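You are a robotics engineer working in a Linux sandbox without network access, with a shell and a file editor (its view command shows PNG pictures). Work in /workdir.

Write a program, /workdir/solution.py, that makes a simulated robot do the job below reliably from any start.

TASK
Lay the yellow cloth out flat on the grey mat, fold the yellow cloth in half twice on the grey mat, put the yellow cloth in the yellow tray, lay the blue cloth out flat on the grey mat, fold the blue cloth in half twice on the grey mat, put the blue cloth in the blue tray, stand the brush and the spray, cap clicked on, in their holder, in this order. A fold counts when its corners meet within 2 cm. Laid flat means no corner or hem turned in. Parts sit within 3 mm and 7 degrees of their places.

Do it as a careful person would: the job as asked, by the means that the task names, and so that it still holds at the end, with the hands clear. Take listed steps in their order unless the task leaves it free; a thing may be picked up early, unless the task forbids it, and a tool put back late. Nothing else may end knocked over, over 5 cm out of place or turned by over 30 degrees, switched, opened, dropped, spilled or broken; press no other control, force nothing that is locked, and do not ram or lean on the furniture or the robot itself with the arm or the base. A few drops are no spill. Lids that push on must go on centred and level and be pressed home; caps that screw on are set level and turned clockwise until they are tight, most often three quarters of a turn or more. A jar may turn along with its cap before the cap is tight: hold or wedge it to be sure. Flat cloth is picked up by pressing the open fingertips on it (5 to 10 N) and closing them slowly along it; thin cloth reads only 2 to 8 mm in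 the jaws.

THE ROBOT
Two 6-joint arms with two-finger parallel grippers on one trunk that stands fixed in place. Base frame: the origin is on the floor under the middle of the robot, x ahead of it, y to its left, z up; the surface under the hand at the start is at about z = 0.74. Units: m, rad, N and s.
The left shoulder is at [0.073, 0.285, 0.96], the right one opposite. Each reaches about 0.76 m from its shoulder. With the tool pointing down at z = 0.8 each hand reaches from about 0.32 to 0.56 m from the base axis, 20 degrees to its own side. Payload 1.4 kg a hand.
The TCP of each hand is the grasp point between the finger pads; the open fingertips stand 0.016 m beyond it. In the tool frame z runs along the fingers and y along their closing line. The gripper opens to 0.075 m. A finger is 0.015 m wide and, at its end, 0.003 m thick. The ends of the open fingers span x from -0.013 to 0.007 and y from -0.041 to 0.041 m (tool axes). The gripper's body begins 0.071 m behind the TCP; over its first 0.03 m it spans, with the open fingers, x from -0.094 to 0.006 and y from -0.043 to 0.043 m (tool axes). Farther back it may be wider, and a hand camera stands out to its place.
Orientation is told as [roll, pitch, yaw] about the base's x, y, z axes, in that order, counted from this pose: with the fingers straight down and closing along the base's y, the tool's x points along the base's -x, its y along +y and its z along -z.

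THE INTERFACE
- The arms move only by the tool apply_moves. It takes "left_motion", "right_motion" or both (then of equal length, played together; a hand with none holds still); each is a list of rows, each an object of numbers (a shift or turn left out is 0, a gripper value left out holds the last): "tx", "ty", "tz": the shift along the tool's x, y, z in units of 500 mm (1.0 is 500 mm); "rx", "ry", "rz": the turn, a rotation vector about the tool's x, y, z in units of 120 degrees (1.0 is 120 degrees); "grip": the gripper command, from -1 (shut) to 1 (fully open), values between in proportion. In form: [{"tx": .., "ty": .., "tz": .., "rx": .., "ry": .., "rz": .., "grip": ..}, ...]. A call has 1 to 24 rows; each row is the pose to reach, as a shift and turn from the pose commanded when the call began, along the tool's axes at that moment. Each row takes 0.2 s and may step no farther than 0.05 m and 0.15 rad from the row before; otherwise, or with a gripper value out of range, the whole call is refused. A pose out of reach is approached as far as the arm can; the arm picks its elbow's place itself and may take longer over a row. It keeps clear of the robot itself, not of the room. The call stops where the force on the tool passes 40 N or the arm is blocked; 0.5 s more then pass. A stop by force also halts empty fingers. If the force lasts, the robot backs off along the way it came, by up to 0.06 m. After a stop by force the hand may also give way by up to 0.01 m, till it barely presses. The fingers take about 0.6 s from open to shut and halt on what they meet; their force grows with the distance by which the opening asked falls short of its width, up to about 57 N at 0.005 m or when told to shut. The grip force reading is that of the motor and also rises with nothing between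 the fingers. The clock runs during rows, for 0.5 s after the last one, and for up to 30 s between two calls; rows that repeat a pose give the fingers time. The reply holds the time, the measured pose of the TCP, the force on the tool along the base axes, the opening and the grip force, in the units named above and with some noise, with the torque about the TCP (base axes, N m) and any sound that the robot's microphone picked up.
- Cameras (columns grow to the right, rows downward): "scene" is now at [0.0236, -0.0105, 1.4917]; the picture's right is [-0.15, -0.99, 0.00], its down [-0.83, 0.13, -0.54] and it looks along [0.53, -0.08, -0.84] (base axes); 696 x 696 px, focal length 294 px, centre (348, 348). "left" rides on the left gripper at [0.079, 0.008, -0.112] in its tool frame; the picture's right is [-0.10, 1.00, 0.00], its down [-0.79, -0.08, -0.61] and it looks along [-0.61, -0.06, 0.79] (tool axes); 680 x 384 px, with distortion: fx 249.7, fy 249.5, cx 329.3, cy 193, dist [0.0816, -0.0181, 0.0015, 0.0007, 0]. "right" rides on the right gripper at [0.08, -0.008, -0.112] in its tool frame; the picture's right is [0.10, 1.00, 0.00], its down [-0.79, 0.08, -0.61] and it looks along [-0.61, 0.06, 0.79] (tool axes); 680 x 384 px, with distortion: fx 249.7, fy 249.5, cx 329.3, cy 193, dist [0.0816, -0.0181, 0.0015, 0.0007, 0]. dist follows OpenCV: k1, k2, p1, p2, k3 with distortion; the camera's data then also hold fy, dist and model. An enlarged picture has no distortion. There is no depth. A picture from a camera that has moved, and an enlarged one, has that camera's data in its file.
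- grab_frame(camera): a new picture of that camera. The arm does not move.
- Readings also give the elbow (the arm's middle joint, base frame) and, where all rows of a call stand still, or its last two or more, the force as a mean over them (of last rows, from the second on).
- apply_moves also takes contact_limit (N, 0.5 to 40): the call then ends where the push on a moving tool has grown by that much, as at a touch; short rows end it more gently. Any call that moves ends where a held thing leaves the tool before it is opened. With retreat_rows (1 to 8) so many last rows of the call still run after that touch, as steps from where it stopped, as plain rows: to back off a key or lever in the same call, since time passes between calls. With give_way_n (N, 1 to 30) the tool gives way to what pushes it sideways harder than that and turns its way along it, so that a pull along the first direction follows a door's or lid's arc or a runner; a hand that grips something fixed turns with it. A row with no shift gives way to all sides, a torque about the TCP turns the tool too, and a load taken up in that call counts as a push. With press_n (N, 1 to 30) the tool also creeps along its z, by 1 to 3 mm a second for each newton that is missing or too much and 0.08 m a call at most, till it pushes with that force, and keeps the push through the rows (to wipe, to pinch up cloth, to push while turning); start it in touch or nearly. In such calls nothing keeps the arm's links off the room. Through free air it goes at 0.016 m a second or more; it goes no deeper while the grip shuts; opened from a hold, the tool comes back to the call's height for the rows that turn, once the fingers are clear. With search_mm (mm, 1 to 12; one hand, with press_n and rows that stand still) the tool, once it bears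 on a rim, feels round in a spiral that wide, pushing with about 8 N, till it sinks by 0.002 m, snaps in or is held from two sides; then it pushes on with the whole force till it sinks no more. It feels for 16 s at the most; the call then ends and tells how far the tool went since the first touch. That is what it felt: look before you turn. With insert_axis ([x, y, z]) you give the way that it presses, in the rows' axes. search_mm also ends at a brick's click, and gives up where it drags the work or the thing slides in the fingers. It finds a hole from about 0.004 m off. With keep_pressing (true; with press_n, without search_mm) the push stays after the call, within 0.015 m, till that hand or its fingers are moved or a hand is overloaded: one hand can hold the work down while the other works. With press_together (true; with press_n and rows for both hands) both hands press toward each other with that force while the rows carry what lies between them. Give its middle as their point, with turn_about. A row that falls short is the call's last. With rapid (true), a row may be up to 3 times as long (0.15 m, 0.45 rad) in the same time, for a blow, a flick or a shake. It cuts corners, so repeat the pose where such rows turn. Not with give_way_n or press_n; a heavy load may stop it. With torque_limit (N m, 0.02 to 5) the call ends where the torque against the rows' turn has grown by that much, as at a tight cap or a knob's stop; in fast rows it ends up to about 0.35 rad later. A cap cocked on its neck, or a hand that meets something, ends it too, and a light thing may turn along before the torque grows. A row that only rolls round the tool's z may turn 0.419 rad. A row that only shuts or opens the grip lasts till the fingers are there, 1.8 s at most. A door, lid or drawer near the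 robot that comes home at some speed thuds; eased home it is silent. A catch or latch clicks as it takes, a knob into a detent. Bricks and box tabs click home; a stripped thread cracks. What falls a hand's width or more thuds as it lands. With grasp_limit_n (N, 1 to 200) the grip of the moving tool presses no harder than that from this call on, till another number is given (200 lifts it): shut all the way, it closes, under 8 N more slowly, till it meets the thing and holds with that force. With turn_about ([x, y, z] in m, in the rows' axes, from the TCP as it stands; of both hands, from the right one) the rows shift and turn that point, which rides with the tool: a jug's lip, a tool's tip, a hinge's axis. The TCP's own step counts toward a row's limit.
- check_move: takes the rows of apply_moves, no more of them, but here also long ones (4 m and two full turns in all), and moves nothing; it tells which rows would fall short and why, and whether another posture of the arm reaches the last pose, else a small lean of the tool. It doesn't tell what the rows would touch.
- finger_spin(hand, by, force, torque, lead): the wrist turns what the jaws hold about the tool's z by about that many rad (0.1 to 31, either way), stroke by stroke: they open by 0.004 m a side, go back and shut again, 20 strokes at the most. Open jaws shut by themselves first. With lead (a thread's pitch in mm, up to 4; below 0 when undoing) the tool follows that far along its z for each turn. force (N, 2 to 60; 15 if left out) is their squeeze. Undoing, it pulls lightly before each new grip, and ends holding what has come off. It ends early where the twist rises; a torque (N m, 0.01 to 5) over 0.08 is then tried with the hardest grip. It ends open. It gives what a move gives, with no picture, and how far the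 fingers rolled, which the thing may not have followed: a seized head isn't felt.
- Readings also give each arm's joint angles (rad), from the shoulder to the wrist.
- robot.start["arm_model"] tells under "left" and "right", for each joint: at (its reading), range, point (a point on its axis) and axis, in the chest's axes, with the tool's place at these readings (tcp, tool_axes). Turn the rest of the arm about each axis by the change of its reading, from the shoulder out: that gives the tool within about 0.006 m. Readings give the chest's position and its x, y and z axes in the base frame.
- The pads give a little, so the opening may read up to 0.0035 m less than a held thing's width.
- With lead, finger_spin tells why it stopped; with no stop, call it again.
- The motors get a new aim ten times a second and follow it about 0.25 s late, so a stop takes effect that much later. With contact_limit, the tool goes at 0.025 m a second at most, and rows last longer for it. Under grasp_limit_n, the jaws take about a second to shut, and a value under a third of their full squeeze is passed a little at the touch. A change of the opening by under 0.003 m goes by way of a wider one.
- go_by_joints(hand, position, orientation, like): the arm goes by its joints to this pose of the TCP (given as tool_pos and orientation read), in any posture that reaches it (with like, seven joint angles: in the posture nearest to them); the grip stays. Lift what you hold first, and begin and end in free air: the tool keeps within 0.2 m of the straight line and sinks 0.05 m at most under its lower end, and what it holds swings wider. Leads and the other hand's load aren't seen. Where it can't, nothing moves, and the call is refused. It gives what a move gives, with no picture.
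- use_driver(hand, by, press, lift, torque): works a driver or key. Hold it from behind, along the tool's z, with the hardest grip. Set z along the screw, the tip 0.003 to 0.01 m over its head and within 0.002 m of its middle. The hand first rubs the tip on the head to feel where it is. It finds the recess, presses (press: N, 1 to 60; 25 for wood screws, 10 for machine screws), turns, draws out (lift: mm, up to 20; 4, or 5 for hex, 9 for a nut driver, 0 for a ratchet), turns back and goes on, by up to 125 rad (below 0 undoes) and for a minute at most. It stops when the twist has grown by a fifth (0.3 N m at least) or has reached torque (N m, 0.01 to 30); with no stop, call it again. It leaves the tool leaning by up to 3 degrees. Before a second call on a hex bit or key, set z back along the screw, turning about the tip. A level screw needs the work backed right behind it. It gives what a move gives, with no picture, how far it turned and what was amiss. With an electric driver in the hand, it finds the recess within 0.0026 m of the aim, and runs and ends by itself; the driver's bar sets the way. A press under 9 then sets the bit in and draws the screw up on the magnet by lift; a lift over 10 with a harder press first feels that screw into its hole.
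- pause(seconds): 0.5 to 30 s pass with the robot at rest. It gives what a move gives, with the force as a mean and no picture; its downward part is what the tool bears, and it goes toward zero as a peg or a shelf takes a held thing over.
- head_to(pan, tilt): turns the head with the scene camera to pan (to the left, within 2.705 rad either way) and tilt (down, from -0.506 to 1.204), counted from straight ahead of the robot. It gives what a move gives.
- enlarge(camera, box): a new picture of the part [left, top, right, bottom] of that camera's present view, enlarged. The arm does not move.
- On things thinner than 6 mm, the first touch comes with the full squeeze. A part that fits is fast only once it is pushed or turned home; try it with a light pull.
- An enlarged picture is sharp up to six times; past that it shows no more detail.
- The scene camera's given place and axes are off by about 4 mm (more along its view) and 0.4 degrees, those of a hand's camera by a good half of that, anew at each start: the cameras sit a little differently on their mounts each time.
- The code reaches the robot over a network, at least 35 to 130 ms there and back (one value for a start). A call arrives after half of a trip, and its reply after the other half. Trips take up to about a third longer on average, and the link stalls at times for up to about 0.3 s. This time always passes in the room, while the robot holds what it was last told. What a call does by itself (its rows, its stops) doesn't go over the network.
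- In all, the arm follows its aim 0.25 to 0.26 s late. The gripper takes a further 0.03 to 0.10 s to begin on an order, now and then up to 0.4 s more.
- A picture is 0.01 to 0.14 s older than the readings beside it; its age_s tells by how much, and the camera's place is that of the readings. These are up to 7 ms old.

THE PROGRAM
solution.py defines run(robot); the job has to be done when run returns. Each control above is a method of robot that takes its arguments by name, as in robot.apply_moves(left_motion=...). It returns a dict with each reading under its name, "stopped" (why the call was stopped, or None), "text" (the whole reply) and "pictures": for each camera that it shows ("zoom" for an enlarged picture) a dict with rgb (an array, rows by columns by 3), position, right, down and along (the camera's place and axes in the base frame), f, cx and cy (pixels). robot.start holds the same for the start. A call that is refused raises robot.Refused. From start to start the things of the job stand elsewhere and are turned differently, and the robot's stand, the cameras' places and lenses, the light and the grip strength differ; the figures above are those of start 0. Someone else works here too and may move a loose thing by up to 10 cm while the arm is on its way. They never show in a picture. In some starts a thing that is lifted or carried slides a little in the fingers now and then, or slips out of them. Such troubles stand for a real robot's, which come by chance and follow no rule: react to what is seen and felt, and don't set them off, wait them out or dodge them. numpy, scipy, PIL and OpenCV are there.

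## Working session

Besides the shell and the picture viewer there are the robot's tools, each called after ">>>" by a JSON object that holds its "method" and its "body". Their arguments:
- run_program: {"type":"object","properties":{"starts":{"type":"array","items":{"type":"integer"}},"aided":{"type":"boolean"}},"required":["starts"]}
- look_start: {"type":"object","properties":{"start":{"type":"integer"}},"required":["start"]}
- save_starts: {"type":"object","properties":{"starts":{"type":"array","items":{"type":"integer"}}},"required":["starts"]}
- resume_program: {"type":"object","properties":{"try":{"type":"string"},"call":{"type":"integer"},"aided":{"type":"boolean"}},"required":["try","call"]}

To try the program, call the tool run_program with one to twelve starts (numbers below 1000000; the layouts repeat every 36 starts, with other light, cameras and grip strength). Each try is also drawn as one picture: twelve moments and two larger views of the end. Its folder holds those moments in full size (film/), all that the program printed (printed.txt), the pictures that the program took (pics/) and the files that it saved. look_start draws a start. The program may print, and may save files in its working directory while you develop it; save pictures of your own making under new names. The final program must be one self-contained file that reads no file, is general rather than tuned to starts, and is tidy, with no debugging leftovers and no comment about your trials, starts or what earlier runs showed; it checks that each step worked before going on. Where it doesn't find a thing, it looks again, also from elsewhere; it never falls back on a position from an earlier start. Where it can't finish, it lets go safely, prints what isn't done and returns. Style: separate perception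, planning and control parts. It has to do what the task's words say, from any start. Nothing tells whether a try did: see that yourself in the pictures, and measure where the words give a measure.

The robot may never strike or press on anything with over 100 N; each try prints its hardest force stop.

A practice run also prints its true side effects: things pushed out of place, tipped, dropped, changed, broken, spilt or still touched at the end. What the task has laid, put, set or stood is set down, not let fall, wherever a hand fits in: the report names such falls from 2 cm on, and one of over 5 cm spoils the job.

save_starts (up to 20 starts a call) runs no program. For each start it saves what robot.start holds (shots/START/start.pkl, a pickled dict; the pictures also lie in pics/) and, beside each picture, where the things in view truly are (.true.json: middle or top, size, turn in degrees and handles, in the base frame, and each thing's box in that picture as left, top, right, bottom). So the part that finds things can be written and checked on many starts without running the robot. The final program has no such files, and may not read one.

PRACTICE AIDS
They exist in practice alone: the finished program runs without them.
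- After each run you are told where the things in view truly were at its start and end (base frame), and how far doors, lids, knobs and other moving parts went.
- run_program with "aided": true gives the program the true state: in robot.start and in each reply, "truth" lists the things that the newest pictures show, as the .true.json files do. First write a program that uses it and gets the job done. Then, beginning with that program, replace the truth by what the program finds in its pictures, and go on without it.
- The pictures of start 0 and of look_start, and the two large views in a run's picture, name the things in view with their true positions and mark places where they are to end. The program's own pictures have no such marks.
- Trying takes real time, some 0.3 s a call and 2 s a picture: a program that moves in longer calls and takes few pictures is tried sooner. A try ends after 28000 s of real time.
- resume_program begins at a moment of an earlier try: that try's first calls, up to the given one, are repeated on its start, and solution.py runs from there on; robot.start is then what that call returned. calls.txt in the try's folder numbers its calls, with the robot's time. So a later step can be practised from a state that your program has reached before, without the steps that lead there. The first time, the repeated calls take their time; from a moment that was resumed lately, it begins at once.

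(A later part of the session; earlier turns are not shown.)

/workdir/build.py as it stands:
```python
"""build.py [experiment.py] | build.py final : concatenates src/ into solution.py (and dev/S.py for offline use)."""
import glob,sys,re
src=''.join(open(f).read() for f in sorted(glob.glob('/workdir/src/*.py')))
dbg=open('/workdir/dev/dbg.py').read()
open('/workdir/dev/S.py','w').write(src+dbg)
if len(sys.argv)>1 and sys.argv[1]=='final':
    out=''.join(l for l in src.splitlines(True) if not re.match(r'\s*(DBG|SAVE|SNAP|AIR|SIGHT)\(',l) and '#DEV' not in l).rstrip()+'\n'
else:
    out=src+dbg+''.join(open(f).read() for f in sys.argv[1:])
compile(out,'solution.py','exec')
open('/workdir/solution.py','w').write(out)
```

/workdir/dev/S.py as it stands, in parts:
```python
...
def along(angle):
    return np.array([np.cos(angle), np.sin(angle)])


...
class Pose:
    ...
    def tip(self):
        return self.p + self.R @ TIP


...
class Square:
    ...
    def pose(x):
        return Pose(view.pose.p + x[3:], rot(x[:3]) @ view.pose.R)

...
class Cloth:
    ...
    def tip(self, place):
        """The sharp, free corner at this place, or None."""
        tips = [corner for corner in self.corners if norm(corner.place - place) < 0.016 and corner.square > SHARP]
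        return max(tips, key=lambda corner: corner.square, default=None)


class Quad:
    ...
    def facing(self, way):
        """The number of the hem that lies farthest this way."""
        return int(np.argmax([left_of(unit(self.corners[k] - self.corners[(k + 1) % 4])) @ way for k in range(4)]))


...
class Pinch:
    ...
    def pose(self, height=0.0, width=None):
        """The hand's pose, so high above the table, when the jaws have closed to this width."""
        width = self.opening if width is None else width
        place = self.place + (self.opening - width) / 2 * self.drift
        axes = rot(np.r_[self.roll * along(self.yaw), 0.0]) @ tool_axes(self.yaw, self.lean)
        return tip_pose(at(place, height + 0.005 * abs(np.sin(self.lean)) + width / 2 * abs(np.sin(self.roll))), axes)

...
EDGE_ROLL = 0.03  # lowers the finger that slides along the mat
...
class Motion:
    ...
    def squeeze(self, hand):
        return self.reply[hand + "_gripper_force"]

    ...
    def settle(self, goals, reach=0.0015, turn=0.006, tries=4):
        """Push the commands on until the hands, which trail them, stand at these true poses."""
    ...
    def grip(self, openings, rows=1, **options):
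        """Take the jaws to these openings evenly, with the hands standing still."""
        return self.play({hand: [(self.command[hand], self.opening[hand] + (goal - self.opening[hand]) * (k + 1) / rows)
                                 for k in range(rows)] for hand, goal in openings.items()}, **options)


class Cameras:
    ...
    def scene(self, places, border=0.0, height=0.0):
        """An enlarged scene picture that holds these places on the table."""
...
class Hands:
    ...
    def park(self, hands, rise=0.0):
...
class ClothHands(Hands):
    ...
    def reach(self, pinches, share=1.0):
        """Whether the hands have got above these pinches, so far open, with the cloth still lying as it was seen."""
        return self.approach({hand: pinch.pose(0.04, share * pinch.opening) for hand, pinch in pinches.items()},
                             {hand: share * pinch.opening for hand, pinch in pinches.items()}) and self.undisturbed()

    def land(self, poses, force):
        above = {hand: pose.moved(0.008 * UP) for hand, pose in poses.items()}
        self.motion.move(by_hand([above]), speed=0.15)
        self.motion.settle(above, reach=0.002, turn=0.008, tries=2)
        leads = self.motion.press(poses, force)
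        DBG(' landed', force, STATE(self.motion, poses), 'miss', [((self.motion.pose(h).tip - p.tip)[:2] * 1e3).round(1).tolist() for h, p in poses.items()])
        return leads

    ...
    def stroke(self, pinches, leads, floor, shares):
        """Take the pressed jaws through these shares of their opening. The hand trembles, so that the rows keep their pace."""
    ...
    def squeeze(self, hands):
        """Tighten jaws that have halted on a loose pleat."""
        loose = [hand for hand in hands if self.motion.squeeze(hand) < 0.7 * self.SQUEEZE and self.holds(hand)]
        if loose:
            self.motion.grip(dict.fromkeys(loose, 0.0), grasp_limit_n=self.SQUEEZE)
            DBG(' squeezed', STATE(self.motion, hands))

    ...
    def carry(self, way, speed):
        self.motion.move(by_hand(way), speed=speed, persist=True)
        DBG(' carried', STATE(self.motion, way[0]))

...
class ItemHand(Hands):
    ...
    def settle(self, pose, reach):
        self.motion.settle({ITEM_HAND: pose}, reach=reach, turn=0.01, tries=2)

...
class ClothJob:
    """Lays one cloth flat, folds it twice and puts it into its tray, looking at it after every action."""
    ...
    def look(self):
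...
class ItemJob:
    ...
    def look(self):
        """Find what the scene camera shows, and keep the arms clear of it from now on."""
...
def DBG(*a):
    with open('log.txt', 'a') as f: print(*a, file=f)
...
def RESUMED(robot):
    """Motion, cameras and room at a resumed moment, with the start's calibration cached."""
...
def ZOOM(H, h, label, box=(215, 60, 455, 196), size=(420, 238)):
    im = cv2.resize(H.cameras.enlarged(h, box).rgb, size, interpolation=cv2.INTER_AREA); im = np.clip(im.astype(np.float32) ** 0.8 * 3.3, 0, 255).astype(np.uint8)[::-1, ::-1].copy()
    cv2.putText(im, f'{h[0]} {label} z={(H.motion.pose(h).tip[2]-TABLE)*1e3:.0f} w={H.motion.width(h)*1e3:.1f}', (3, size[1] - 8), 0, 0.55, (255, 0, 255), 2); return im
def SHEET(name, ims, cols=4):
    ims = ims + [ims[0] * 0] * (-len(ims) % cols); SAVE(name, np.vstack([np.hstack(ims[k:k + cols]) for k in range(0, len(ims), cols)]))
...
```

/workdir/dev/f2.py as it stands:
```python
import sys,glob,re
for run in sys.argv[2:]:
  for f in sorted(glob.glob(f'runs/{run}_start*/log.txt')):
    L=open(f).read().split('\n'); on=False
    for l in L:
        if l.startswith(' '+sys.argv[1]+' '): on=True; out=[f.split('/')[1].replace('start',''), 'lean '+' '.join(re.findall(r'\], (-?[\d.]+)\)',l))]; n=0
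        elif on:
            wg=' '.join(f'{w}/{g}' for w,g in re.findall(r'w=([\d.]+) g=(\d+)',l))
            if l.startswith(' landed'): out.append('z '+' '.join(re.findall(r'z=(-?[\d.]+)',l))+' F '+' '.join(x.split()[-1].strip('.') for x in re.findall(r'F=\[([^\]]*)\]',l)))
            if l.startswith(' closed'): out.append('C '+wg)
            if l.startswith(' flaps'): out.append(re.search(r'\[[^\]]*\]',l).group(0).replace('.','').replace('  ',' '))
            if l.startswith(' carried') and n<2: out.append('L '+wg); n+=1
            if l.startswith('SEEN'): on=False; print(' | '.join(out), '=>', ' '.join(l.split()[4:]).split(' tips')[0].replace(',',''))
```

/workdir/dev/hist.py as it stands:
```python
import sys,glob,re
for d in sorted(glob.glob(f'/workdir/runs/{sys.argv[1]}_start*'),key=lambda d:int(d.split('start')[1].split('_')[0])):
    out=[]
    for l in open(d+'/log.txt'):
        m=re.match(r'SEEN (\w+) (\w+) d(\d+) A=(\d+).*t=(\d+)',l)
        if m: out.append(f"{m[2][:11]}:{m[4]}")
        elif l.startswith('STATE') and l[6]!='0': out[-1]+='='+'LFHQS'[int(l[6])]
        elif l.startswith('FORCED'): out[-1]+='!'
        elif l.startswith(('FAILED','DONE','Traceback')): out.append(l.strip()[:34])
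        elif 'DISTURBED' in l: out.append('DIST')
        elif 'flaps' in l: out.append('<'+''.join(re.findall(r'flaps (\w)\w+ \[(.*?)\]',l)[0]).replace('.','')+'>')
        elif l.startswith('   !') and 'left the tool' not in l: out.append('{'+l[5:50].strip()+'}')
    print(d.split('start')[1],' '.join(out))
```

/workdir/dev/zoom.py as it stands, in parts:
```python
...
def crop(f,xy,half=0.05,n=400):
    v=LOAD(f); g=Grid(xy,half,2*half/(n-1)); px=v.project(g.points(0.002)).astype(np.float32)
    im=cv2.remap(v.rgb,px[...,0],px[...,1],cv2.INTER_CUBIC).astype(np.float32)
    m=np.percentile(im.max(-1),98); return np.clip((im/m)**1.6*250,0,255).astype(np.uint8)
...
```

```bash
cd /workdir; python3 dev/hist.py 068; grep -c SNAGGED runs/068_*/log.txt | tr '\n' ' '; python3 dev/f2.py fold2 068
```

```text
108 heap:293 drag:556 stretch:570 stretch:612 stretch:609 stretch:604 corner_wipe:604 turn:477 corner_wipe:478 hang:627 corner_wipe:631=F fold1:337=H over:171 fold2:171=Q stowed:158=S DONE yellow [#251 t=332.4 real=313 heap:180 drag:260 skim:632=F fold1:337=H over:203 fold2:205 skim:321 skim:608 stretch:615 stretch:621=F fold1:331=H over:166 fold2:169=Q stowed:157=S DONE blue [#507 t=697.2 real=695] {557 apply_moves None ['heard: snap']}
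109 heap:168 drag:586 stretch:592 stretch:592 hang:613 stretch:614 shift:622=F fold1:334=H over:165 fold2:166=Q stowed:131=S DONE blue [#198 t=254.3 real=246] heap:313 drag:553 stretch:551 hang:642 corner_wipe:640 corner_wipe:640 turn:512 corner_wipe:516 hang:574 stretch:627 corner_wipe:629 hang:589 stretch:629=F fold1:331=H over:196 fold2:204 skim:473 hang:611 stretch:622 corner_wipe:621=F fold1:324=H over:167 fold2:167=Q stowed:159=S DONE yellow [#567 t=754.6 real=713
110 heap:267 drag:593 stretch:626 hang:622 corner_wipe:618 corner_wipe:620 turn:531 corner_wipe:528 hang:632 corner_wipe:633 turn:509 hang:453 skim:412 skim:295 skim:241 skim:351 drag:344 drag:339 skim:583 stretch:598 stretch:598 corner_wipe:599 turn:483 stretch:497 stretch:499 hang:449 hang:450 hang:628 shift:628=F fold1:326=H over:162 fold2:165=Q stowed:145=S DONE yellow [#570 t=812.2 real=849
111 heap:179 drag:238 skim:457 hang:516 hang:608 stretch:630=F fold1:335=H over:168 fold2:169=Q stowed:147=S DONE blue [#198 t=286.6 real=303] heap:307 drag:566 stretch:581 stretch:616 hang:612 stretch:640=F fold1:338=H over:169 fold2:176 skim:306 skim:312 skim:376 skim:340 drag:449 hang:616 stretch:625 corner_wipe:618=F fold1:345 skim:577 stretch:597 FAILED time
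112 heap:304 drag:500 hang:577 stretch:613 corner_wipe:608 hang:621 corner_wipe:616 hang:616 stretch:628 corner_wipe:622=F fold1:333=H over:159 fold2:180 skim:354 skim:528 skim:571 stretch:588 hang:611 stretch:621 corner_wipe:620 hang:626=F fold1:322=H over:154 fold2:177=Q stowed:175=S DONE yellow [#457 t=645.7 real=640 heap:221 drag:585 hang:635=F fold1:327=H over:159 fold2:183 skim:242 skim:242 FAILED time
113 heap:181 drag:284 skim:637=F fold1:340=H over:200 fold2:203 skim:513 shift:570 hang:622 stretch:630 corner_wipe:622 turn:563 corner_wipe:561 hang:654=F fold1:333 skim:547 hang:565 hang:622=F fold1:345 skim:640=F fold1:344=H over:204 fold2:207 skim:508 hang:595 stretch:621 corner_wipe:620 hang:603 stretch:607 corner_wipe:611 hang:586 stretch:634=F fold1:334=H over:168 fold2:169 FAILED time
114 heap:288 drag:566 stretch:530 hang:639 corner_wipe:634=F fold1:332=H over:152 fold2:158 skim:253 skim:603 stretch:610=F fold1:336 skim:412 hang:611 stretch:604 stretch:602 hang:644=F fold1:339=H over:171 fold2:171=Q stowed:161=S DONE yellow [#408 t=571.0 real=604 heap:209 drag:530 hang:608 stretch:615 corner_wipe:613 hang:596 stretch:625=F fold1:339=H over:201 fold2:209 skim:449 stretch:469 FAILED time
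115 heap:198 drag:322 skim:516 stretch:555 hang:594 stretch:628=F fold1:334=H over:209 fold2:211 skim:213 drag:196 skim:234 skim:226 skim:223 skim:382 drag:208 skim:247 skim:256 skim:257 skim:378 drag:169 skim:380 hang:362 skim:539 stretch:544 hang:566 FAILED time
116 heap:304 drag:303 drag:569 stretch:583 stretch:605 stretch:619 shift:632 corner_wipe:630 turn:514 corner_wipe:514 hang:553 stretch:630 corner_wipe:622 stretch:635 shift:644=F fold1:328=H over:151 fold2:161 skim:313 skim:552 stretch:589 stretch:610=F fold1:325=H over:175 fold2:176 skim:241 skim:501 stretch:493 hang:481 hang:523 stretch:538 FAILED time
117 heap:179 drag:225 skim:622=F fold1:328=H over:176 fold2:182 skim:429 hang:637 corner_wipe:631=F fold1:340=H over:171 fold2:172=Q stowed:134=S DONE blue [#253 t=353.8 real=374] heap:305 drag:512 hang:607 stretch:611 stretch:637 corner_wipe:635 turn:559 corner_wipe:560 hang:654 corner_wipe:651=F fold1:334=H over:170 fold2:180 skim:178 skim:275 skim:625 stretch:621 corner_wipe:619=F fold1:330=H over:183 fold2:187 skim:495 FAILED time
118 heap:278 drag:437 hang:461 stretch:497 hang:434 hang:393 hang:539 stretch:605 stretch:624=F fold1:339=H over:189 fold2:191 skim:452 hang:582 stretch:617 corner_wipe:616 turn:555 corner_wipe:555 hang:595 stretch:584 stretch:588 hang:644 corner_wipe:637=F fold1:342=H over:200 fold2:205 skim:469 hang:593 stretch:631 shift:635=F fold1:326=H over:168 fold2:173 FAILED time
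119 heap:182 drag:458 stretch:529 hang:579 stretch:566 stretch:598 stretch:620 stretch:622 corner_pull:637 shift:638=F fold1:336=H over:167 fold2:167=Q stowed:140 drag:266 skim:549 hang:555 stretch:619 shift:629=F fold1:335=H over:195 fold2:193 skim:434 hang:539 stretch:559 stretch:551 hang:556 stretch:548 stretch:547 hang:532 stretch:526 stretch:548 hang:524 stretch:553 stretch:562 hang:562 FAILED time
runs/068_start108/log.txt:0 runs/068_start109/log.txt:0 runs/068_start110/log.txt:0 runs/068_start111/log.txt:0 runs/068_start112/log.txt:0 runs/068_start113/log.txt:0 runs/068_start114/log.txt:0 runs/068_start115/log.txt:0 runs/068_start116/log.txt:0 runs/068_start117/log.txt:0 runs/068_start118/log.txt:0 runs/068_start119/log.txt:0 068_108 | lean 0.1 | z 0.1 F 9 | C 3.5/7 | L 2.0/57 | L 17.7/0 => A=171 len [132 128 133 132] cgap [2 0 3 7] hgap 1
068_108 | lean 0.1 | z 1.2 F 6 | C 2.3/6 | L 1.7/57 | L 18.0/0 => A=203 len [128 169 135 157] cgap [20 10 3 14] hgap 15
068_108 | lean 0.1 | z 0.7 F 9 | C 2.2/19 | L 1.6/57 | L 17.8/0 => A=166 len [131 122 127 136] cgap [4 1 2 7] hgap 3
068_109 | lean 0.1 | z 1.9 F 9 | C 2.6/14 | L 1.8/60 | L 17.9/0 => A=165 len [127 125 129 135] cgap [9 1 2 2] hgap 6
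068_109 | lean -0.0 | z 1.1 F 3 | C 2.2/11 | L 1.9/60 | L 17.8/0 => A=196 len [199 132 114 141] cgap [18 15 2 1] hgap 11
068_109 | lean -0.0 | z 1.2 F 3 | C 2.5/9 | L 2.1/60 | L 18.1/0 => A=167 len [138 123 127 131] cgap [6 6 3 2] hgap 5
068_110 | lean 0.1 | z -0.2 F 8 | C 2.5/7 | L 2.5/7 | L 18.2/0 => A=162 len [128 130 127 126] cgap [5 6 12 3] hgap 6
068_111 | lean 0.2 | z 1.8 F 10 | C 3.0/14 | L 3.0/14 | L 17.9/0 => A=168 len [125 129 131 134] cgap [7 3 4 2] hgap 6
068_111 | lean 0.1 | z -0.0 F 8 | C 2.7/12 | L 2.4/12 | L 17.4/0 => A=169 len [125 133 135 133] cgap [9 3 5 6] hgap 7
068_112 | lean 0.1 | z 0.3 F 8 | C 7.8/36 | L 2.6/7 | L 18.5/0 => A=159 len [144 134 103 131] cgap [6 10 0 4] hgap 5
068_112 | lean 0.1 | z 0.1 F 9 | C 3.9/7 | L 2.0/54 | L 18.2/0 => A=154 len [132 98 133 142] cgap [8 2 4 3] hgap 9
068_112 | lean 0.1 | z -0.3 F 9 | C 2.5/9 | L 2.3/10 | L 18.2/0 => A=159 len [131 107 129 144] cgap [6 0 0 14] hgap 7
068_113 | lean 0.1 | z 1.0 F 10 | C 1.7/53 | L 1.7/53 | L 18.0/0 => A=200 len [147 104 131 212] cgap [21 1 3 13] hgap 13
068_113 | lean 0.1 | z 1.2 F 8 | C 2.3/5 | L 2.3/5 | L 18.4/0 => A=204 len [145 118 134 201] cgap [23 8 2 23] hgap 17
068_113 | lean 0.1 | z 1.0 F 9 | C 2.4/10 | L 2.4/11 | L 18.7/0 => A=168 len [135 126 124 136] cgap [8 3 1 13] hgap 9
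068_114 | lean 0.1 | z -0.1 F 9 | C 2.6/14 | L 1.9/57 | L 17.8/0 => A=152 len [125 106 131 144] cgap [27 0 3 7] hgap 21
068_114 | lean 0.1 | z -0.0 F 8 | C 2.3/13 | L 2.0/57 | L 17.8/0 => A=171 len [130 139 124 130] cgap [3 4 1 3] hgap 3
068_114 | lean 0.1 | z 0.6 F 3 | C 2.2/7 | L 1.5/57 | L 17.7/0 => A=201 len [148 122 129 188] cgap [17 1 1 1] hgap 15
068_115 | lean 0.1 | z 1.0 F 9 | C 2.2/17 | L 1.6/60 | L 17.6/0 => A=209 len [189 157 119 135] cgap [4 32 1 0] hgap 20
068_116 | lean 0.1 | z 0.3 F 5 | C 2.7/52 | L 2.7/52 | L 17.6/0 => A=151 len [127 129 105 131] cgap [3 6 1 3] hgap 9
068_116 | lean 0.1 | z -0.1 F 8 | C 2.4/9 | L 2.2/8 | L 18.0/0 => A=175 len [132 152 125 129] cgap [6 18 3 3] hgap 14
068_117 | lean 0.1 | z 0.1 F 10 | C 2.5/34 | L 2.5/33 | L 18.1/0 => A=176 len [148 136 128 128] cgap [13 7 5 10] hgap 13
068_117 | lean 0.1 | z -0.1 F 9 | C 2.8/19 | L 2.2/18 | L 18.4/0 => A=171 len [138 136 128 126] cgap [4 9 3 11] hgap 2
068_117 | lean 0.1 | z 0.3 F 9 | C 3.5/20 | L 2.5/16 | L 17.3/0 => A=170 len [138 109 130 153] cgap [15 1 2 4] hgap 8
068_117 | lean 0.1 | z 0.3 F 9 | C 2.4/16 | L 2.4/16 | L 18.2/0 => A=183 len [143 126 139 149] cgap [15 4 4 21] hgap 14
068_118 | lean -0.0 | z 1.5 F 5 | C 1.4/57 | L 1.4/57 | L 17.8/0 => A=189 len [169 131 120 139] cgap [15 13 0 3] hgap 11
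068_118 | lean -0.0 | z 1.0 F 9 | C 2.0/28 | L 1.7/57 | L 17.8/0 => A=200 len [135 130 136 183] cgap [7 2 2 18] hgap 11
068_118 | lean -0.0 | z 1.1 F 8 | C 2.4/14 | L 2.0/58 | L 17.9/0 => A=168 len [130 122 130 138] cgap [4 1 1 5] hgap 3
068_119 | lean 0.1 | z 1.2 F 10 | C 4.6/17 | L 4.5/16 | L 17.6/0 => A=167 len [127 129 134 127] cgap [4 2 3 2] hgap 5
068_119 | lean 0.1 | z 1.6 F 8 | C 8.6/42 | L 8.6/43 | L 17.8/0 => A=195 len [135 139 129 164] cgap [11 3 2 3] hgap 6
```

```bash
cd /workdir && cat dev/mc.py; python3 dev/mc.py 6 300 460 $(ls runs/068_start*/d*_fold2.jpg)
```

```text
"""mc.py cols width crop files... -> /tmp/a.png : top-left square crop of each (for DRAW pictures)"""
import sys
from PIL import Image,ImageDraw
cols,w,c=map(int,sys.argv[1:4]); ims=[]
for f in sys.argv[4:]:
    i=Image.open(f).convert('RGB').crop((0,0,c,c)).resize((w,w),Image.LANCZOS); p=f.split('/'); ImageDraw.Draw(i).text((2,1),p[-2].replace('start','')+' '+p[-1][1:-4],fill=(255,80,255)); ims.append(i)
W=Image.new('RGB',(w*min(cols,len(ims)),w*((len(ims)+cols-1)//cols)))
for k,i in enumerate(ims): W.paste(i,(k%cols*w,k//cols*w))
W.save('/tmp/a.png')
```

View /tmp/a.png

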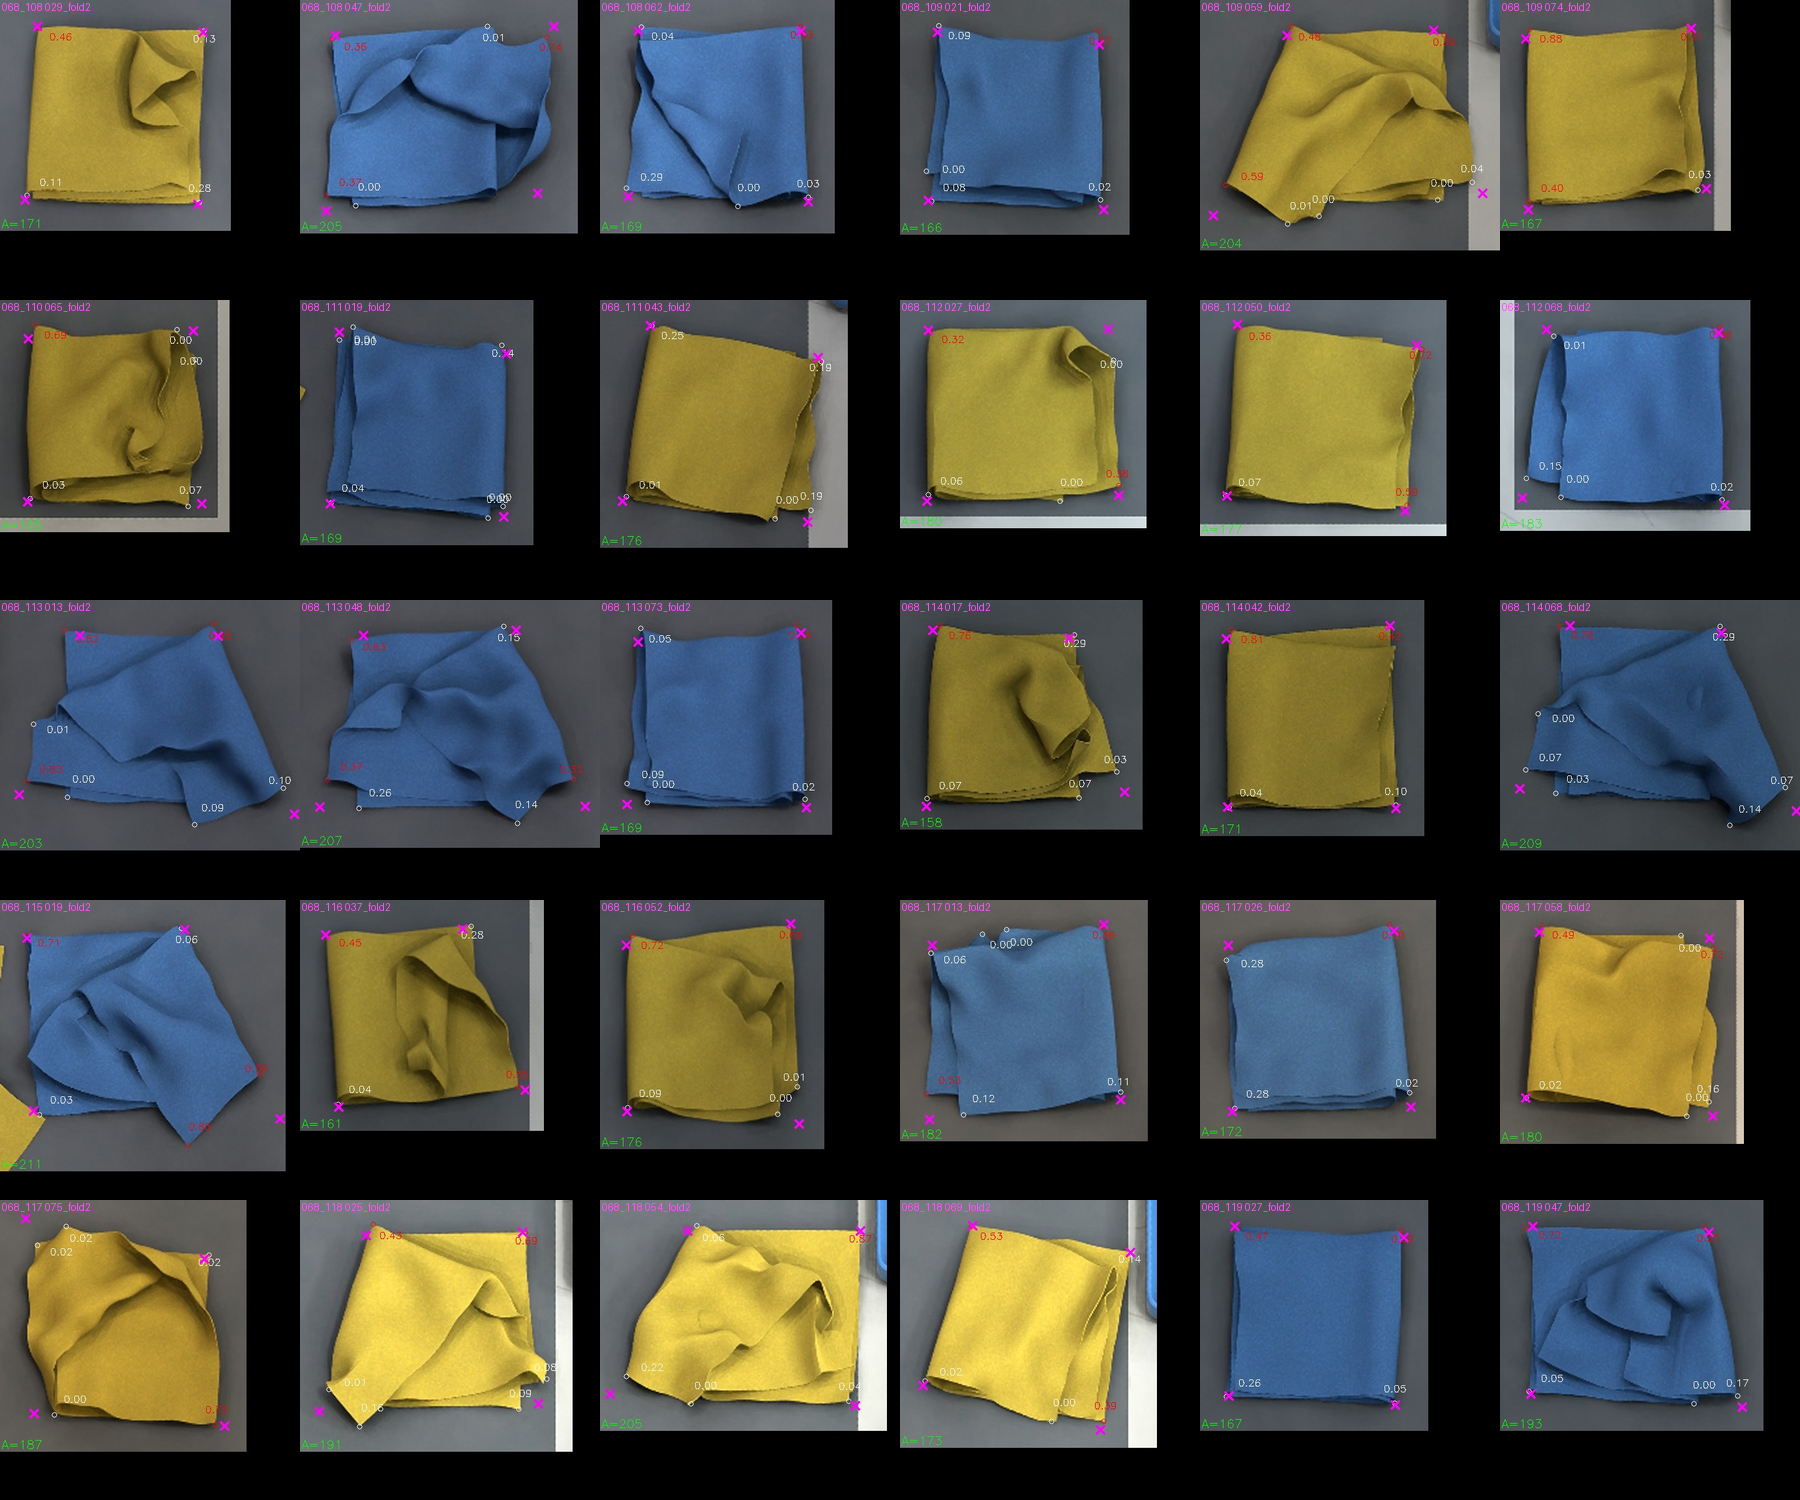

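```bash
cd /workdir && python3 - <<'E'
import glob,re
from PIL import Image,ImageDraw
fs=sorted(glob.glob('runs/068_start*/d*_fold2.jpg')); ims=[]
for f in fs:
    n=int(f.split('/d')[1][:3]); d=f.split('/d')[0]
    a=Image.open(glob.glob(f'{d}/d{n-4:03d}_*.jpg')[0]).crop((0,0,620,370)).resize((372,222),Image.LANCZOS)
    b=Image.open(f'{d}/d{n-2:03d}_over.jpg').crop((0,0,400,400)).resize((222,222),Image.LANCZOS)
    i=Image.new('RGB',(600,222)); i.paste(a,(0,0)); i.paste(b,(372,0)); ImageDraw.Draw(i).text((2,1),f'{d[-3:]} {n}',fill=(255,80,255)); ims.append(i)
W=Image.new('RGB',(1800,222*10))
for k,i in enumerate(ims): W.paste(i,(k%3*600,k//3*222))
W.save('/tmp/a.png')
E
```

```text
(no output)
```

View /tmp/a.png

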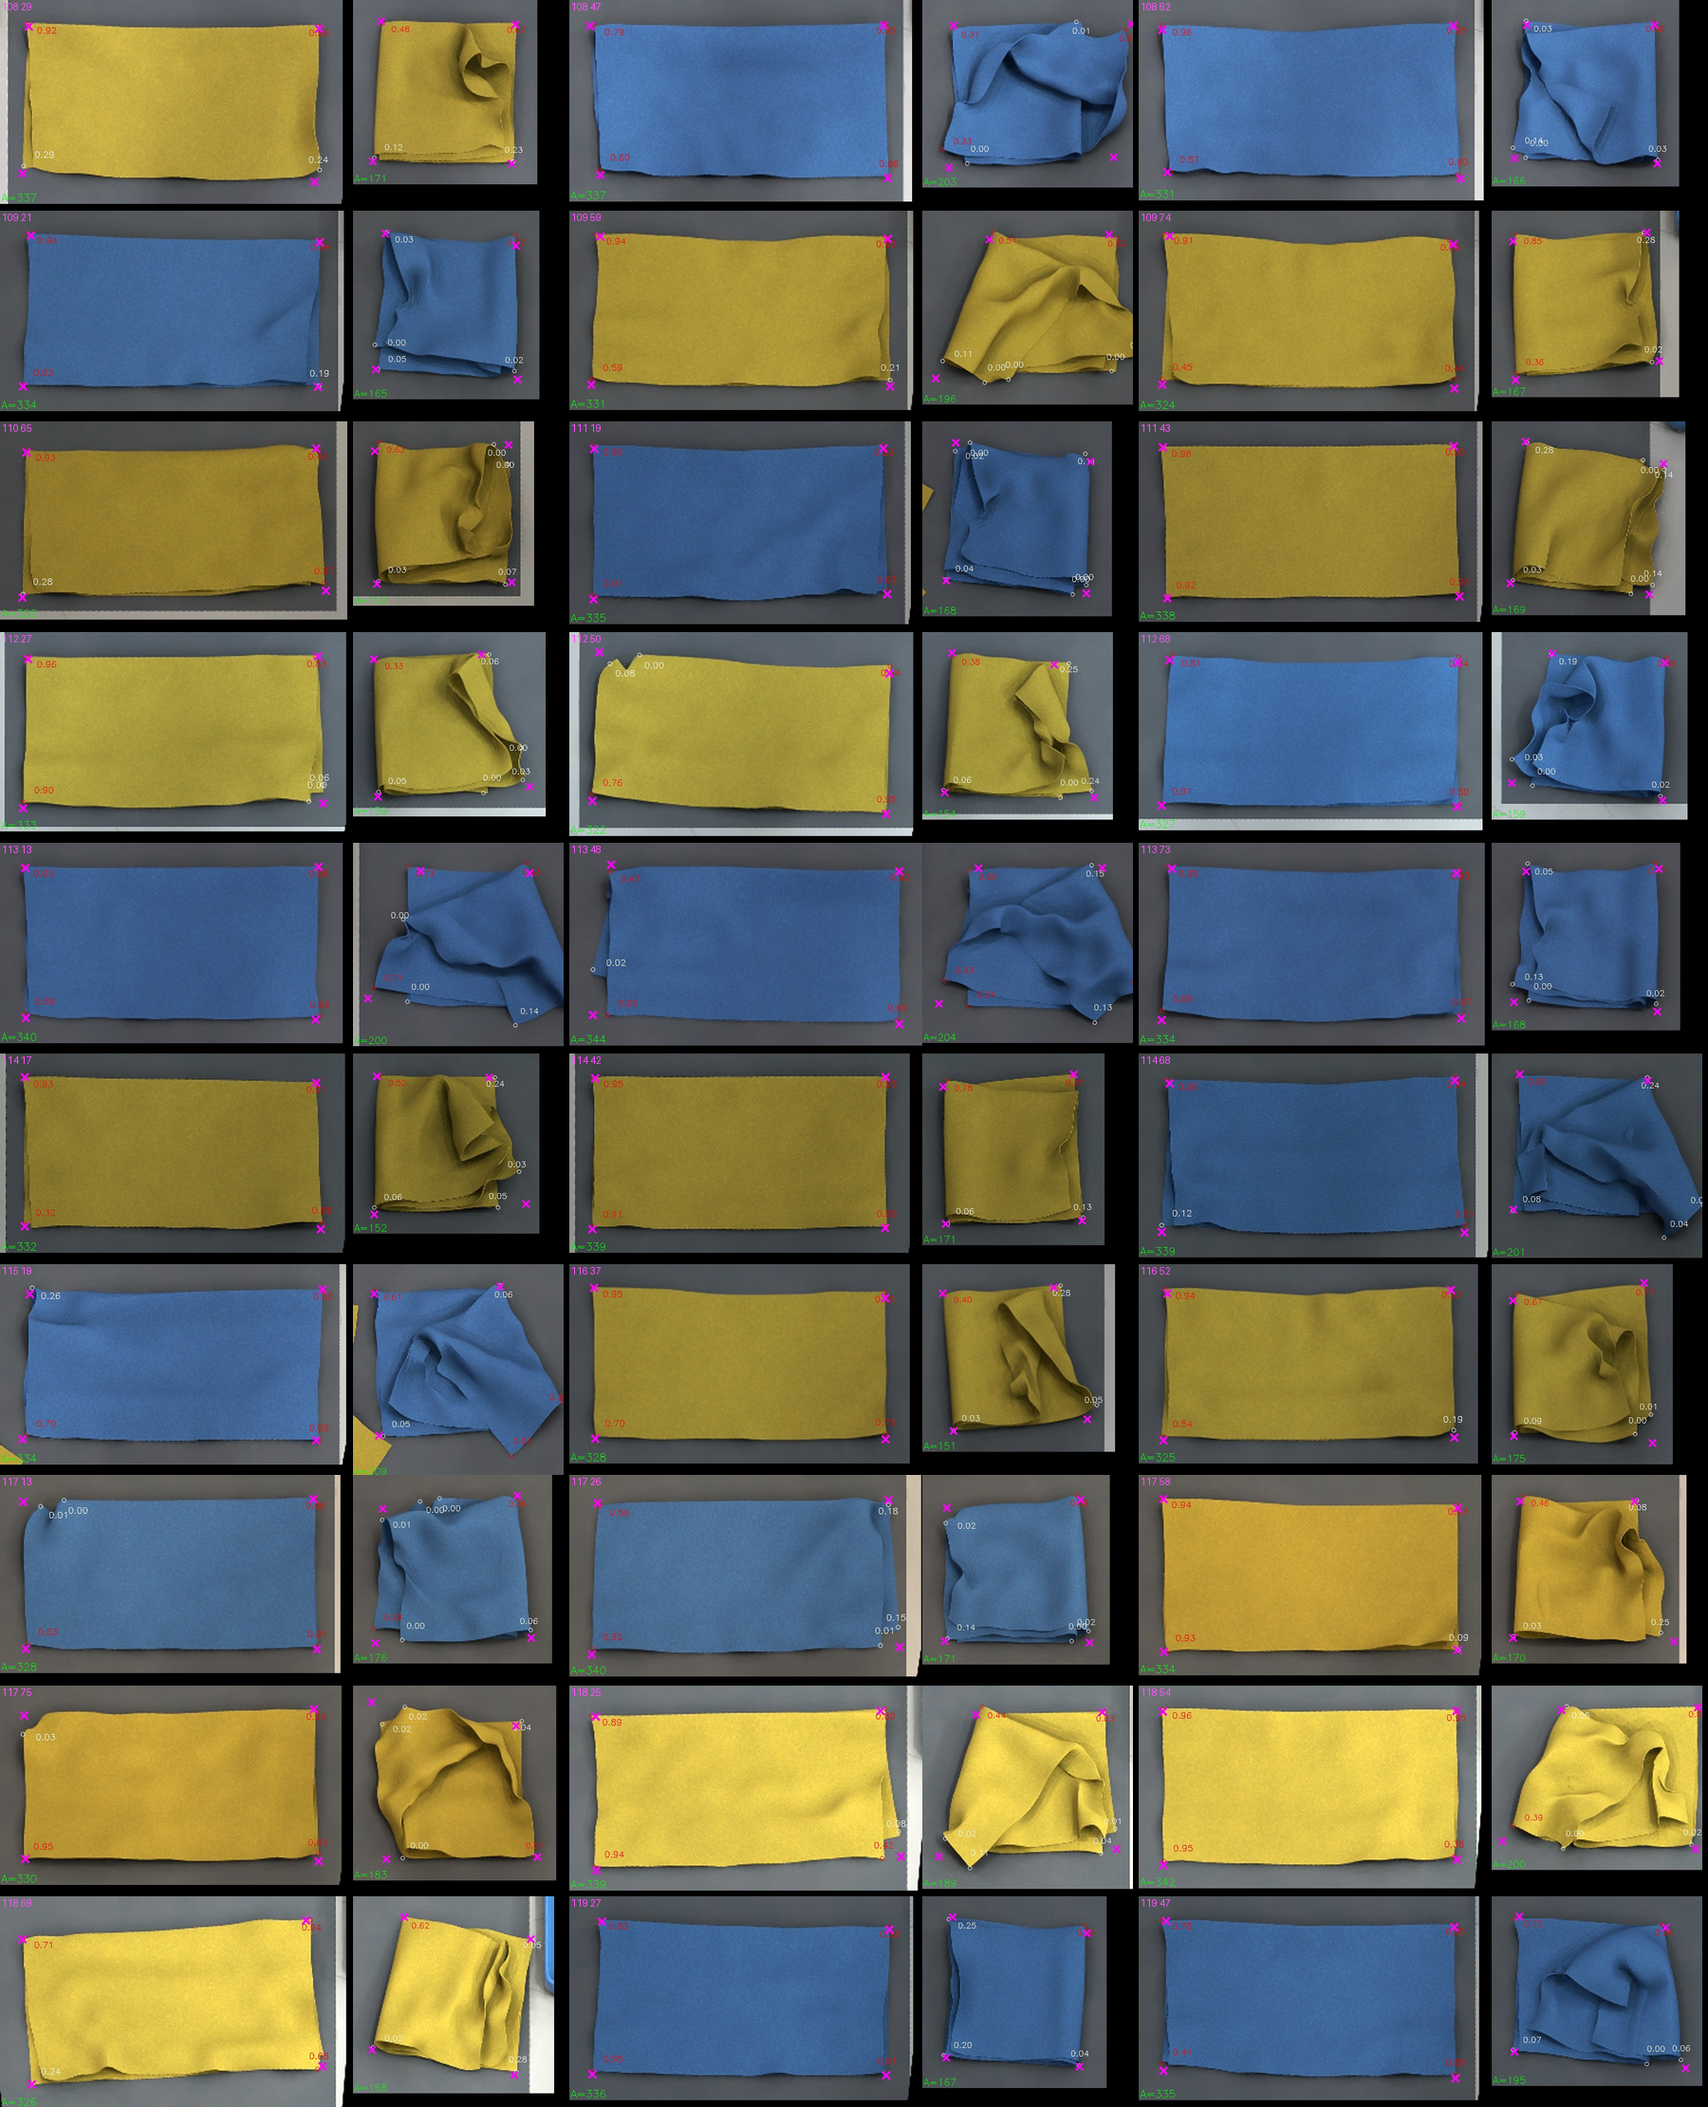

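```bash
cd /workdir && for n in 108 109 110 111 112 113 114 115 116 117 118 119; do cp runs/068_start$n/cal.pk cal/$n.pk; echo $n $(grep 'SEEN .* fold1' runs/068_start$n/log.txt | sed 's/SEEN \(.\).* \(d[0-9]*\) .*\[\(#[0-9]*\) t=\([0-9]*\).*/\1 \2 \3 t\4;/'); done; cat dev/e35.py; grep -A5 '^ fold2' runs/068_start11[346]/log.txt | grep -v SEEN | cut -c18-20,29-200 | head -40
```

```text
108 y d025 #204 t261; b d043 #322 t432; b d058 #459 t631;
109 b d017 #150 t192; y d055 #400 t525; y d070 #520 t691;
110 y d061 #524 t748;
111 b d015 #151 t219; y d039 #298 t430; y d062 #523 t768;
112 y d023 #201 t273; y d046 #407 t577; b d064 #516 t732;
113 b d009 #91 t117; b d032 #263 t357; b d040 #343 t481; b d044 #381 t535; b d069 #582 t817;
114 y d013 #119 t156; y d026 #237 t326; y d038 #359 t504; b d064 #529 t737;
115 b d015 #140 t189;
116 y d033 #272 t367; y d048 #413 t568;
117 b d009 #103 t136; b d022 #206 t285; y d054 #407 t561; y d071 #552 t761;
118 y d021 #212 t321; y d050 #444 t657; y d065 #569 t842;
119 b d023 #184 t243; b d043 #346 t473;
V = dict(held=0.032, out=0.010, share=0.58)
BOX = (130, 0, 550, 237)
def plan_over(room, quad, spine):
    a, b, c, d = np.roll(quad.corners, -quad.facing(spine), 0)
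    start, end = sorted((a + V['share'] * (d - a), b + V['share'] * (c - b)), key=lambda p: p[0])
    onward = unit(end - start); op = V['held'] + V['out']; run = norm(end - start) - 2 * V['held']
    for hand, half in (('right', 1), ('left', -1)):
        yaw = heading(onward) + half * np.pi / 2; anchor = -half
        for p, in leaning_pinches(room, hand, [start + (V['held'] - op / 2) * onward], yaw, opening=op, anchor=anchor, roll=anchor * STOW_ROLL):
            route = [(start + (V['held'] + s * run) * onward, z, 0.0) for s, z in ((0.1, 0.03), (0.29, 0.062), (0.5, 0.08), (0.75, 0.066), (0.95, 0.036), (1.0, 0.008))]
            plan = one_handed(room, hand, p, route, onward)
            if plan: return plan
def DEV_HOOK(job): pass
def run(robot):
    try:
        m, c, room = RESUMED(robot); ims = []
        job = ClothJob(m, c, room, 'yellow', 1); job.look(); H = job.hands; q = job.quad
        plan = room.plan(plan_over, q, along(np.radians(60))); P = plan.pinches; DBG(P); u = np.r_[plan.onward, 0]; (h, p), = P.items()
        def shot(label):
            ims.append(ZOOM(H, h, label, BOX)); ims.append(cv2.resize(c.scene(m.pose(h).tip[:2] - 0.02 * u[:2], 0.11, 0.02).rgb[150:545], (420, 238), interpolation=cv2.INTER_AREA))
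        H.reach(P); H.pinch(P, 0.002); shot('closed')
        H.carry(plan.way[:3], 0.11); shot('up')
        H.carry(plan.way[3:], 0.11); m.settle(plan.way[-1], reach=0.003, turn=0.05, tries=2); shot('down')
        m.grip(dict.fromkeys(P, 0.02))
        H.carry([{h: plan.way[-1][h].moved(dx * u + dz * UP)} for dx, dz in ((0.008, 0.015), (0.026, 0.013), (0.03, 0.03))], 0.06); shot('toppled')
        root = plan.way[-1][h].tip[:2]
        w = replace(p, place=root - 0.005 * u[:2] + 0.025 * u[:2], opening=0.05, anchor=-p.anchor, roll=p.anchor * 0.05)
        m.move({h: [w.pose(0.04, 0.0)]}, openings={h: 0.0})
        H.stroke({h: w}, H.land({h: w.pose(0.003, 0.0)}, 4.0), 0.003, H.OPEN); shot('wiped')
        H.park(P, 0.05); job.last = 'fold2'; job.look()
        ims.append(cv2.resize(job.cloth.view.rgb[190:515, 61:635], (420, 238), interpolation=cv2.INTER_AREA))
        SHEET('steps', ims, 4)
    except Exception:
        import traceback; DBG(traceback.format_exc())
/loold2 90.0 {'right': ([0.428, -0.11], 0.1)} {'left': Pinch(place=array([0.4262, 0.1193]), yaw=-0.0019858974059463463, lean=np.float64(0.09999999999999987), opening=0.05, anc
/loanded 7.0 r [ 0.426 -0.112] z=1.0 tilt=1.2 w=41.9 g=0 F=[-2. -1. 10.] t=124.5 #96 miss [[-1.8, -1.9]]
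/lolosed r [ 0.423 -0.093] z=1.5 tilt=0.2 w=1.7 g=53 F=[-3. -4. 11.] t=126.9 #97
/loarried r [0.426 0.105] z=9.3 tilt=12.1 w=1.7 g=53 F=[-7. -6.  2.] t=130.9 #98
/loarried r [0.426 0.116] z=22.6 tilt=12.9 w=18.0 g=0 F=[-11. -10.   1.] t=132.8 #100
/loarried r [0.425 0.137] z=12.8 tilt=16.7 w=18.0 g=0 F=[11.  9. -2.] t=133.9 #101

/loold2 88.0 {'right': ([0.426, -0.109], 0.1)} {'left': Pinch(place=array([0.4309, 0.1277]), yaw=-0.02721809706430761, lean=np.float64(0.09999999999999987), opening=0.05, anch
/loanded 7.0 r [ 0.426 -0.11 ] z=1.2 tilt=1.6 w=41.9 g=0 F=[1. 0. 8.] t=541.4 #385 miss [[-0.8, -0.6]]
/lolosed r [ 0.425 -0.093] z=1.4 tilt=-0.1 w=2.3 g=5 F=[-2. -5. 12.] t=543.8 #386
/loqueezed r [ 0.425 -0.093] z=1.4 tilt=-0.1 w=2.3 g=6 F=[-3. -4.  9.] t=544.6 #387
/loarried r [0.433 0.115] z=10.5 tilt=12.8 w=2.3 g=5 F=[-9. -8.  1.] t=548.6 #388
/loarried r [0.43  0.122] z=15.3 tilt=16.7 w=18.4 g=0 F=[ 7.  6. -2.] t=550.6 #390

/loold2 90.0 {'right': ([0.426, -0.111], 0.1)} {'left': Pinch(place=array([0.4244, 0.1204]), yaw=-0.002275479633146782, lean=np.float64(0.09999999999999987), opening=0.05, anc
/loanded 7.0 r [ 0.423 -0.113] z=1.0 tilt=1.3 w=42.4 g=0 F=[-1. -1.  9.] t=823.6 #586 miss [[-2.3, -1.5]]
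/lolosed r [ 0.423 -0.095] z=1.8 tilt=0.0 w=2.4 g=10 F=[-1. -4.  9.] t=825.9 #587
/loqueezed r [ 0.423 -0.095] z=1.8 tilt=0.0 w=2.4 g=10 F=[-1. -4. 10.] t=826.7 #588
/loarried r [0.428 0.111] z=14.8 tilt=13.5 w=2.4 g=11 F=[-8. -8.  2.] t=830.7 #589
/loarried r [0.424 0.115] z=17.3 tilt=12.5 w=18.7 g=0 F=[-5. -6. -0.] t=838.2 #592

/loold2 -91.0 {'left': ([0.411, 0.151], 0.1)} {'right': Pinch(place=array([ 0.4055, -0.0813]), yaw=-0.013115319496505684, lean=np.float64(0.09999999999999987), opening=0.05, a
/loanded 7.0 l [0.408 0.151] z=-0.1 tilt=-1.8 w=41.8 g=1 F=[-1.  1.  9.] t=162.9 #123 miss [[-2.3, 0.4]]
/lolosed l [0.407 0.133] z=0.3 tilt=-0.5 w=2.6 g=14 F=[-2.  4. 10.] t=165.3 #124
/loqueezed l [0.407 0.133] z=0.3 tilt=-0.5 w=1.9 g=57 F=[-2.  3. 10.] t=166.7 #125
/loarried l [ 0.406 -0.066] z=7.4 tilt=-7.8 w=1.9 g=57 F=[ 8. -6. -1.] t=170.8 #126
/loarried l [ 0.407 -0.076] z=22.5 tilt=-8.5 w=17.8 g=0 F=[-4.  5.  0.] t=172.6 #128

/loold2 -90.0 {'left': ([0.407, 0.151], 0.1)} {'right': Pinch(place=array([ 0.4064, -0.079 ]), yaw=0.004624071012355957, lean=np.float64(0.09999999999999987), opening=0.05, an
/loanded 7.0 l [0.406 0.152] z=-0.0 tilt=-1.5 w=41.8 g=0 F=[-1.  1.  8.] t=510.4 #363 miss [[-1.5, 0.7]]
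/lolosed l [0.403 0.132] z=0.4 tilt=-0.3 w=2.3 g=13 F=[-2.  4.  9.] t=512.8 #364
/loqueezed l [0.403 0.132] z=0.5 tilt=-0.0 w=1.9 g=57 F=[-2.  4.  9.] t=514.1 #365
/loarried l [ 0.409 -0.069] z=14.8 tilt=-4.8 w=2.0 g=57 F=[-9.  8.  4.] t=518.1 #366
/loarried l [ 0.405 -0.072] z=16.9 tilt=-7.8 w=17.8 g=0 F=[ 6. -4. -2.] t=521.3 #369

/loold2 90.0 {'right': ([0.407, -0.136], 0.1)} {'left': Pinch(place=array([0.4048, 0.0974]), yaw=0.002182152944360194, lean=np.float64(0.09999999999999987), opening=0.05, anch
/loanded 7.0 r [ 0.406 -0.137] z=0.6 tilt=1.2 w=41.6 g=0 F=[-1. -2.  3.] t=744.6 #535 miss [[-1.6, -1.1]]
/lolosed r [ 0.404 -0.115] z=1.3 tilt=0.7 w=2.2 g=7 F=[-3. -4.  4.] t=747.0 #536
/loqueezed r [ 0.404 -0.115] z=1.3 tilt=0.5 w=1.5 g=57 F=[-4. -3.  4.] t=748.3 #537
/loarried r [0.404 0.083] z=9.9 tilt=8.2 w=1.5 g=57 F=[ -8. -11.   1.] t=752.1 #538
```

```bash
cd /workdir && cat > dev/e38.py <<'E'
BOX = (170, 20, 510, 212)
def DEV_HOOK(job): pass
def run(robot):
    global EDGE_ROLL
    try:
        no = int(_os.getcwd().split('start')[-1].split('_')[0])
        m, c, room = RESUMED(robot); ims = []
        job = ClothJob(m, c, room, *(('blue', -1) if no % 2 else ('yellow', 1))); job.look(); H = job.hands; q = job.quad
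        if no == 113: EDGE_ROLL = 0.08
        plan, wipe = room.plan(plan_second_fold, np.roll(q.corners, -q.facing(along(0)), 0), job.tray); P = plan.pinches; DBG(P); u = np.r_[plan.onward, 0]; (h, p), = P.items()
        def shot(label, top=True):
            ims.append(ZOOM(H, h, label, BOX))
            if top: ims.append(cv2.resize(c.scene(m.pose(h).tip[:2] - 0.02 * u[:2], 0.11, 0.02).rgb[150:545], (420, 238), interpolation=cv2.INTER_AREA))
        H.reach(P); leads = H.land({h: p.pose(0.002)}, 7.0); shot('landed', False)
        for part in (H.SHUT[:4], H.SHUT[4:6], H.SHUT[6:]): H.stroke(P, leads, 0.002, part); shot('closing', False)
        H.squeeze(P)
        H.carry(plan.way[:1], 0.11); shot('lift')
        H.carry(plan.way[1:3], 0.11); shot('up')
        H.carry(plan.way[3:5], 0.11); shot('near')
        H.carry(plan.way[5:6], 0.11); m.settle(plan.way[5], reach=0.004, turn=0.05, tries=1); shot('down')
        m.grip({h: 0.018}); shot('open', False)
        H.carry(plan.way[6:7], 0.06); shot('clear', False); H.carry(plan.way[7:], 0.06); shot('beyond', False)
        H.park(P, 0.05); job.last = 'fold2'; job.look()
        ims.append(cv2.resize(job.cloth.view.rgb[190:515, 61:635], (420, 238), interpolation=cv2.INTER_AREA))
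        SHEET('steps', ims, 4)
    except Exception:
        import traceback; DBG(traceback.format_exc())
E
python3 build.py dev/e38.py
```

```text
(no output)
```

>>> {"method": "resume_program", "body": {"try": "068_start114", "call": 119}}

```text
start 114: the program ran to its end; ended at 186 s after 40 calls; force stops 0; side effects: none; picture: runs/069_start114/film.png
truly, at the start (base frame, m): yellow cloth middle [0.398, 0.229, 0.755]; grey mat top [0.483, 0.01, 0.74], turned -90.0 degrees; yellow tray top [0.623, 0.282, 0.744], turned -90.0 degrees; blue cloth middle [0.39, -0.273, 0.752]; blue tray top [0.623, -0.262, 0.744], turned -90.0 degrees; screen spray middle [0.327, -0.4, 0.786], turned -65.0 degrees; dust brush middle [0.405, -0.441, 0.787], turned -131.0 degrees; spray cap middle [0.411, -0.517, 0.754], turned -166.0 degrees; blue tray middle [0.623, -0.262, 0.75], turned -90.0 degrees; mended phone middle [0.518, -0.565, 0.748], turned -174.0 degrees
truly, at the end (base frame, m): yellow cloth middle [0.407, -0.035, 0.748]; grey mat top [0.483, 0.01, 0.74], turned -90.0 degrees; yellow tray top [0.623, 0.282, 0.744], turned -90.0 degrees; blue cloth middle [0.39, -0.273, 0.752]; blue tray top [0.623, -0.262, 0.744], turned -90.0 degrees; screen spray middle [0.327, -0.4, 0.786], turned -65.0 degrees; dust brush middle [0.405, -0.441, 0.787], turned -131.0 degrees; spray cap middle [0.411, -0.517, 0.754], turned -166.0 degrees
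```

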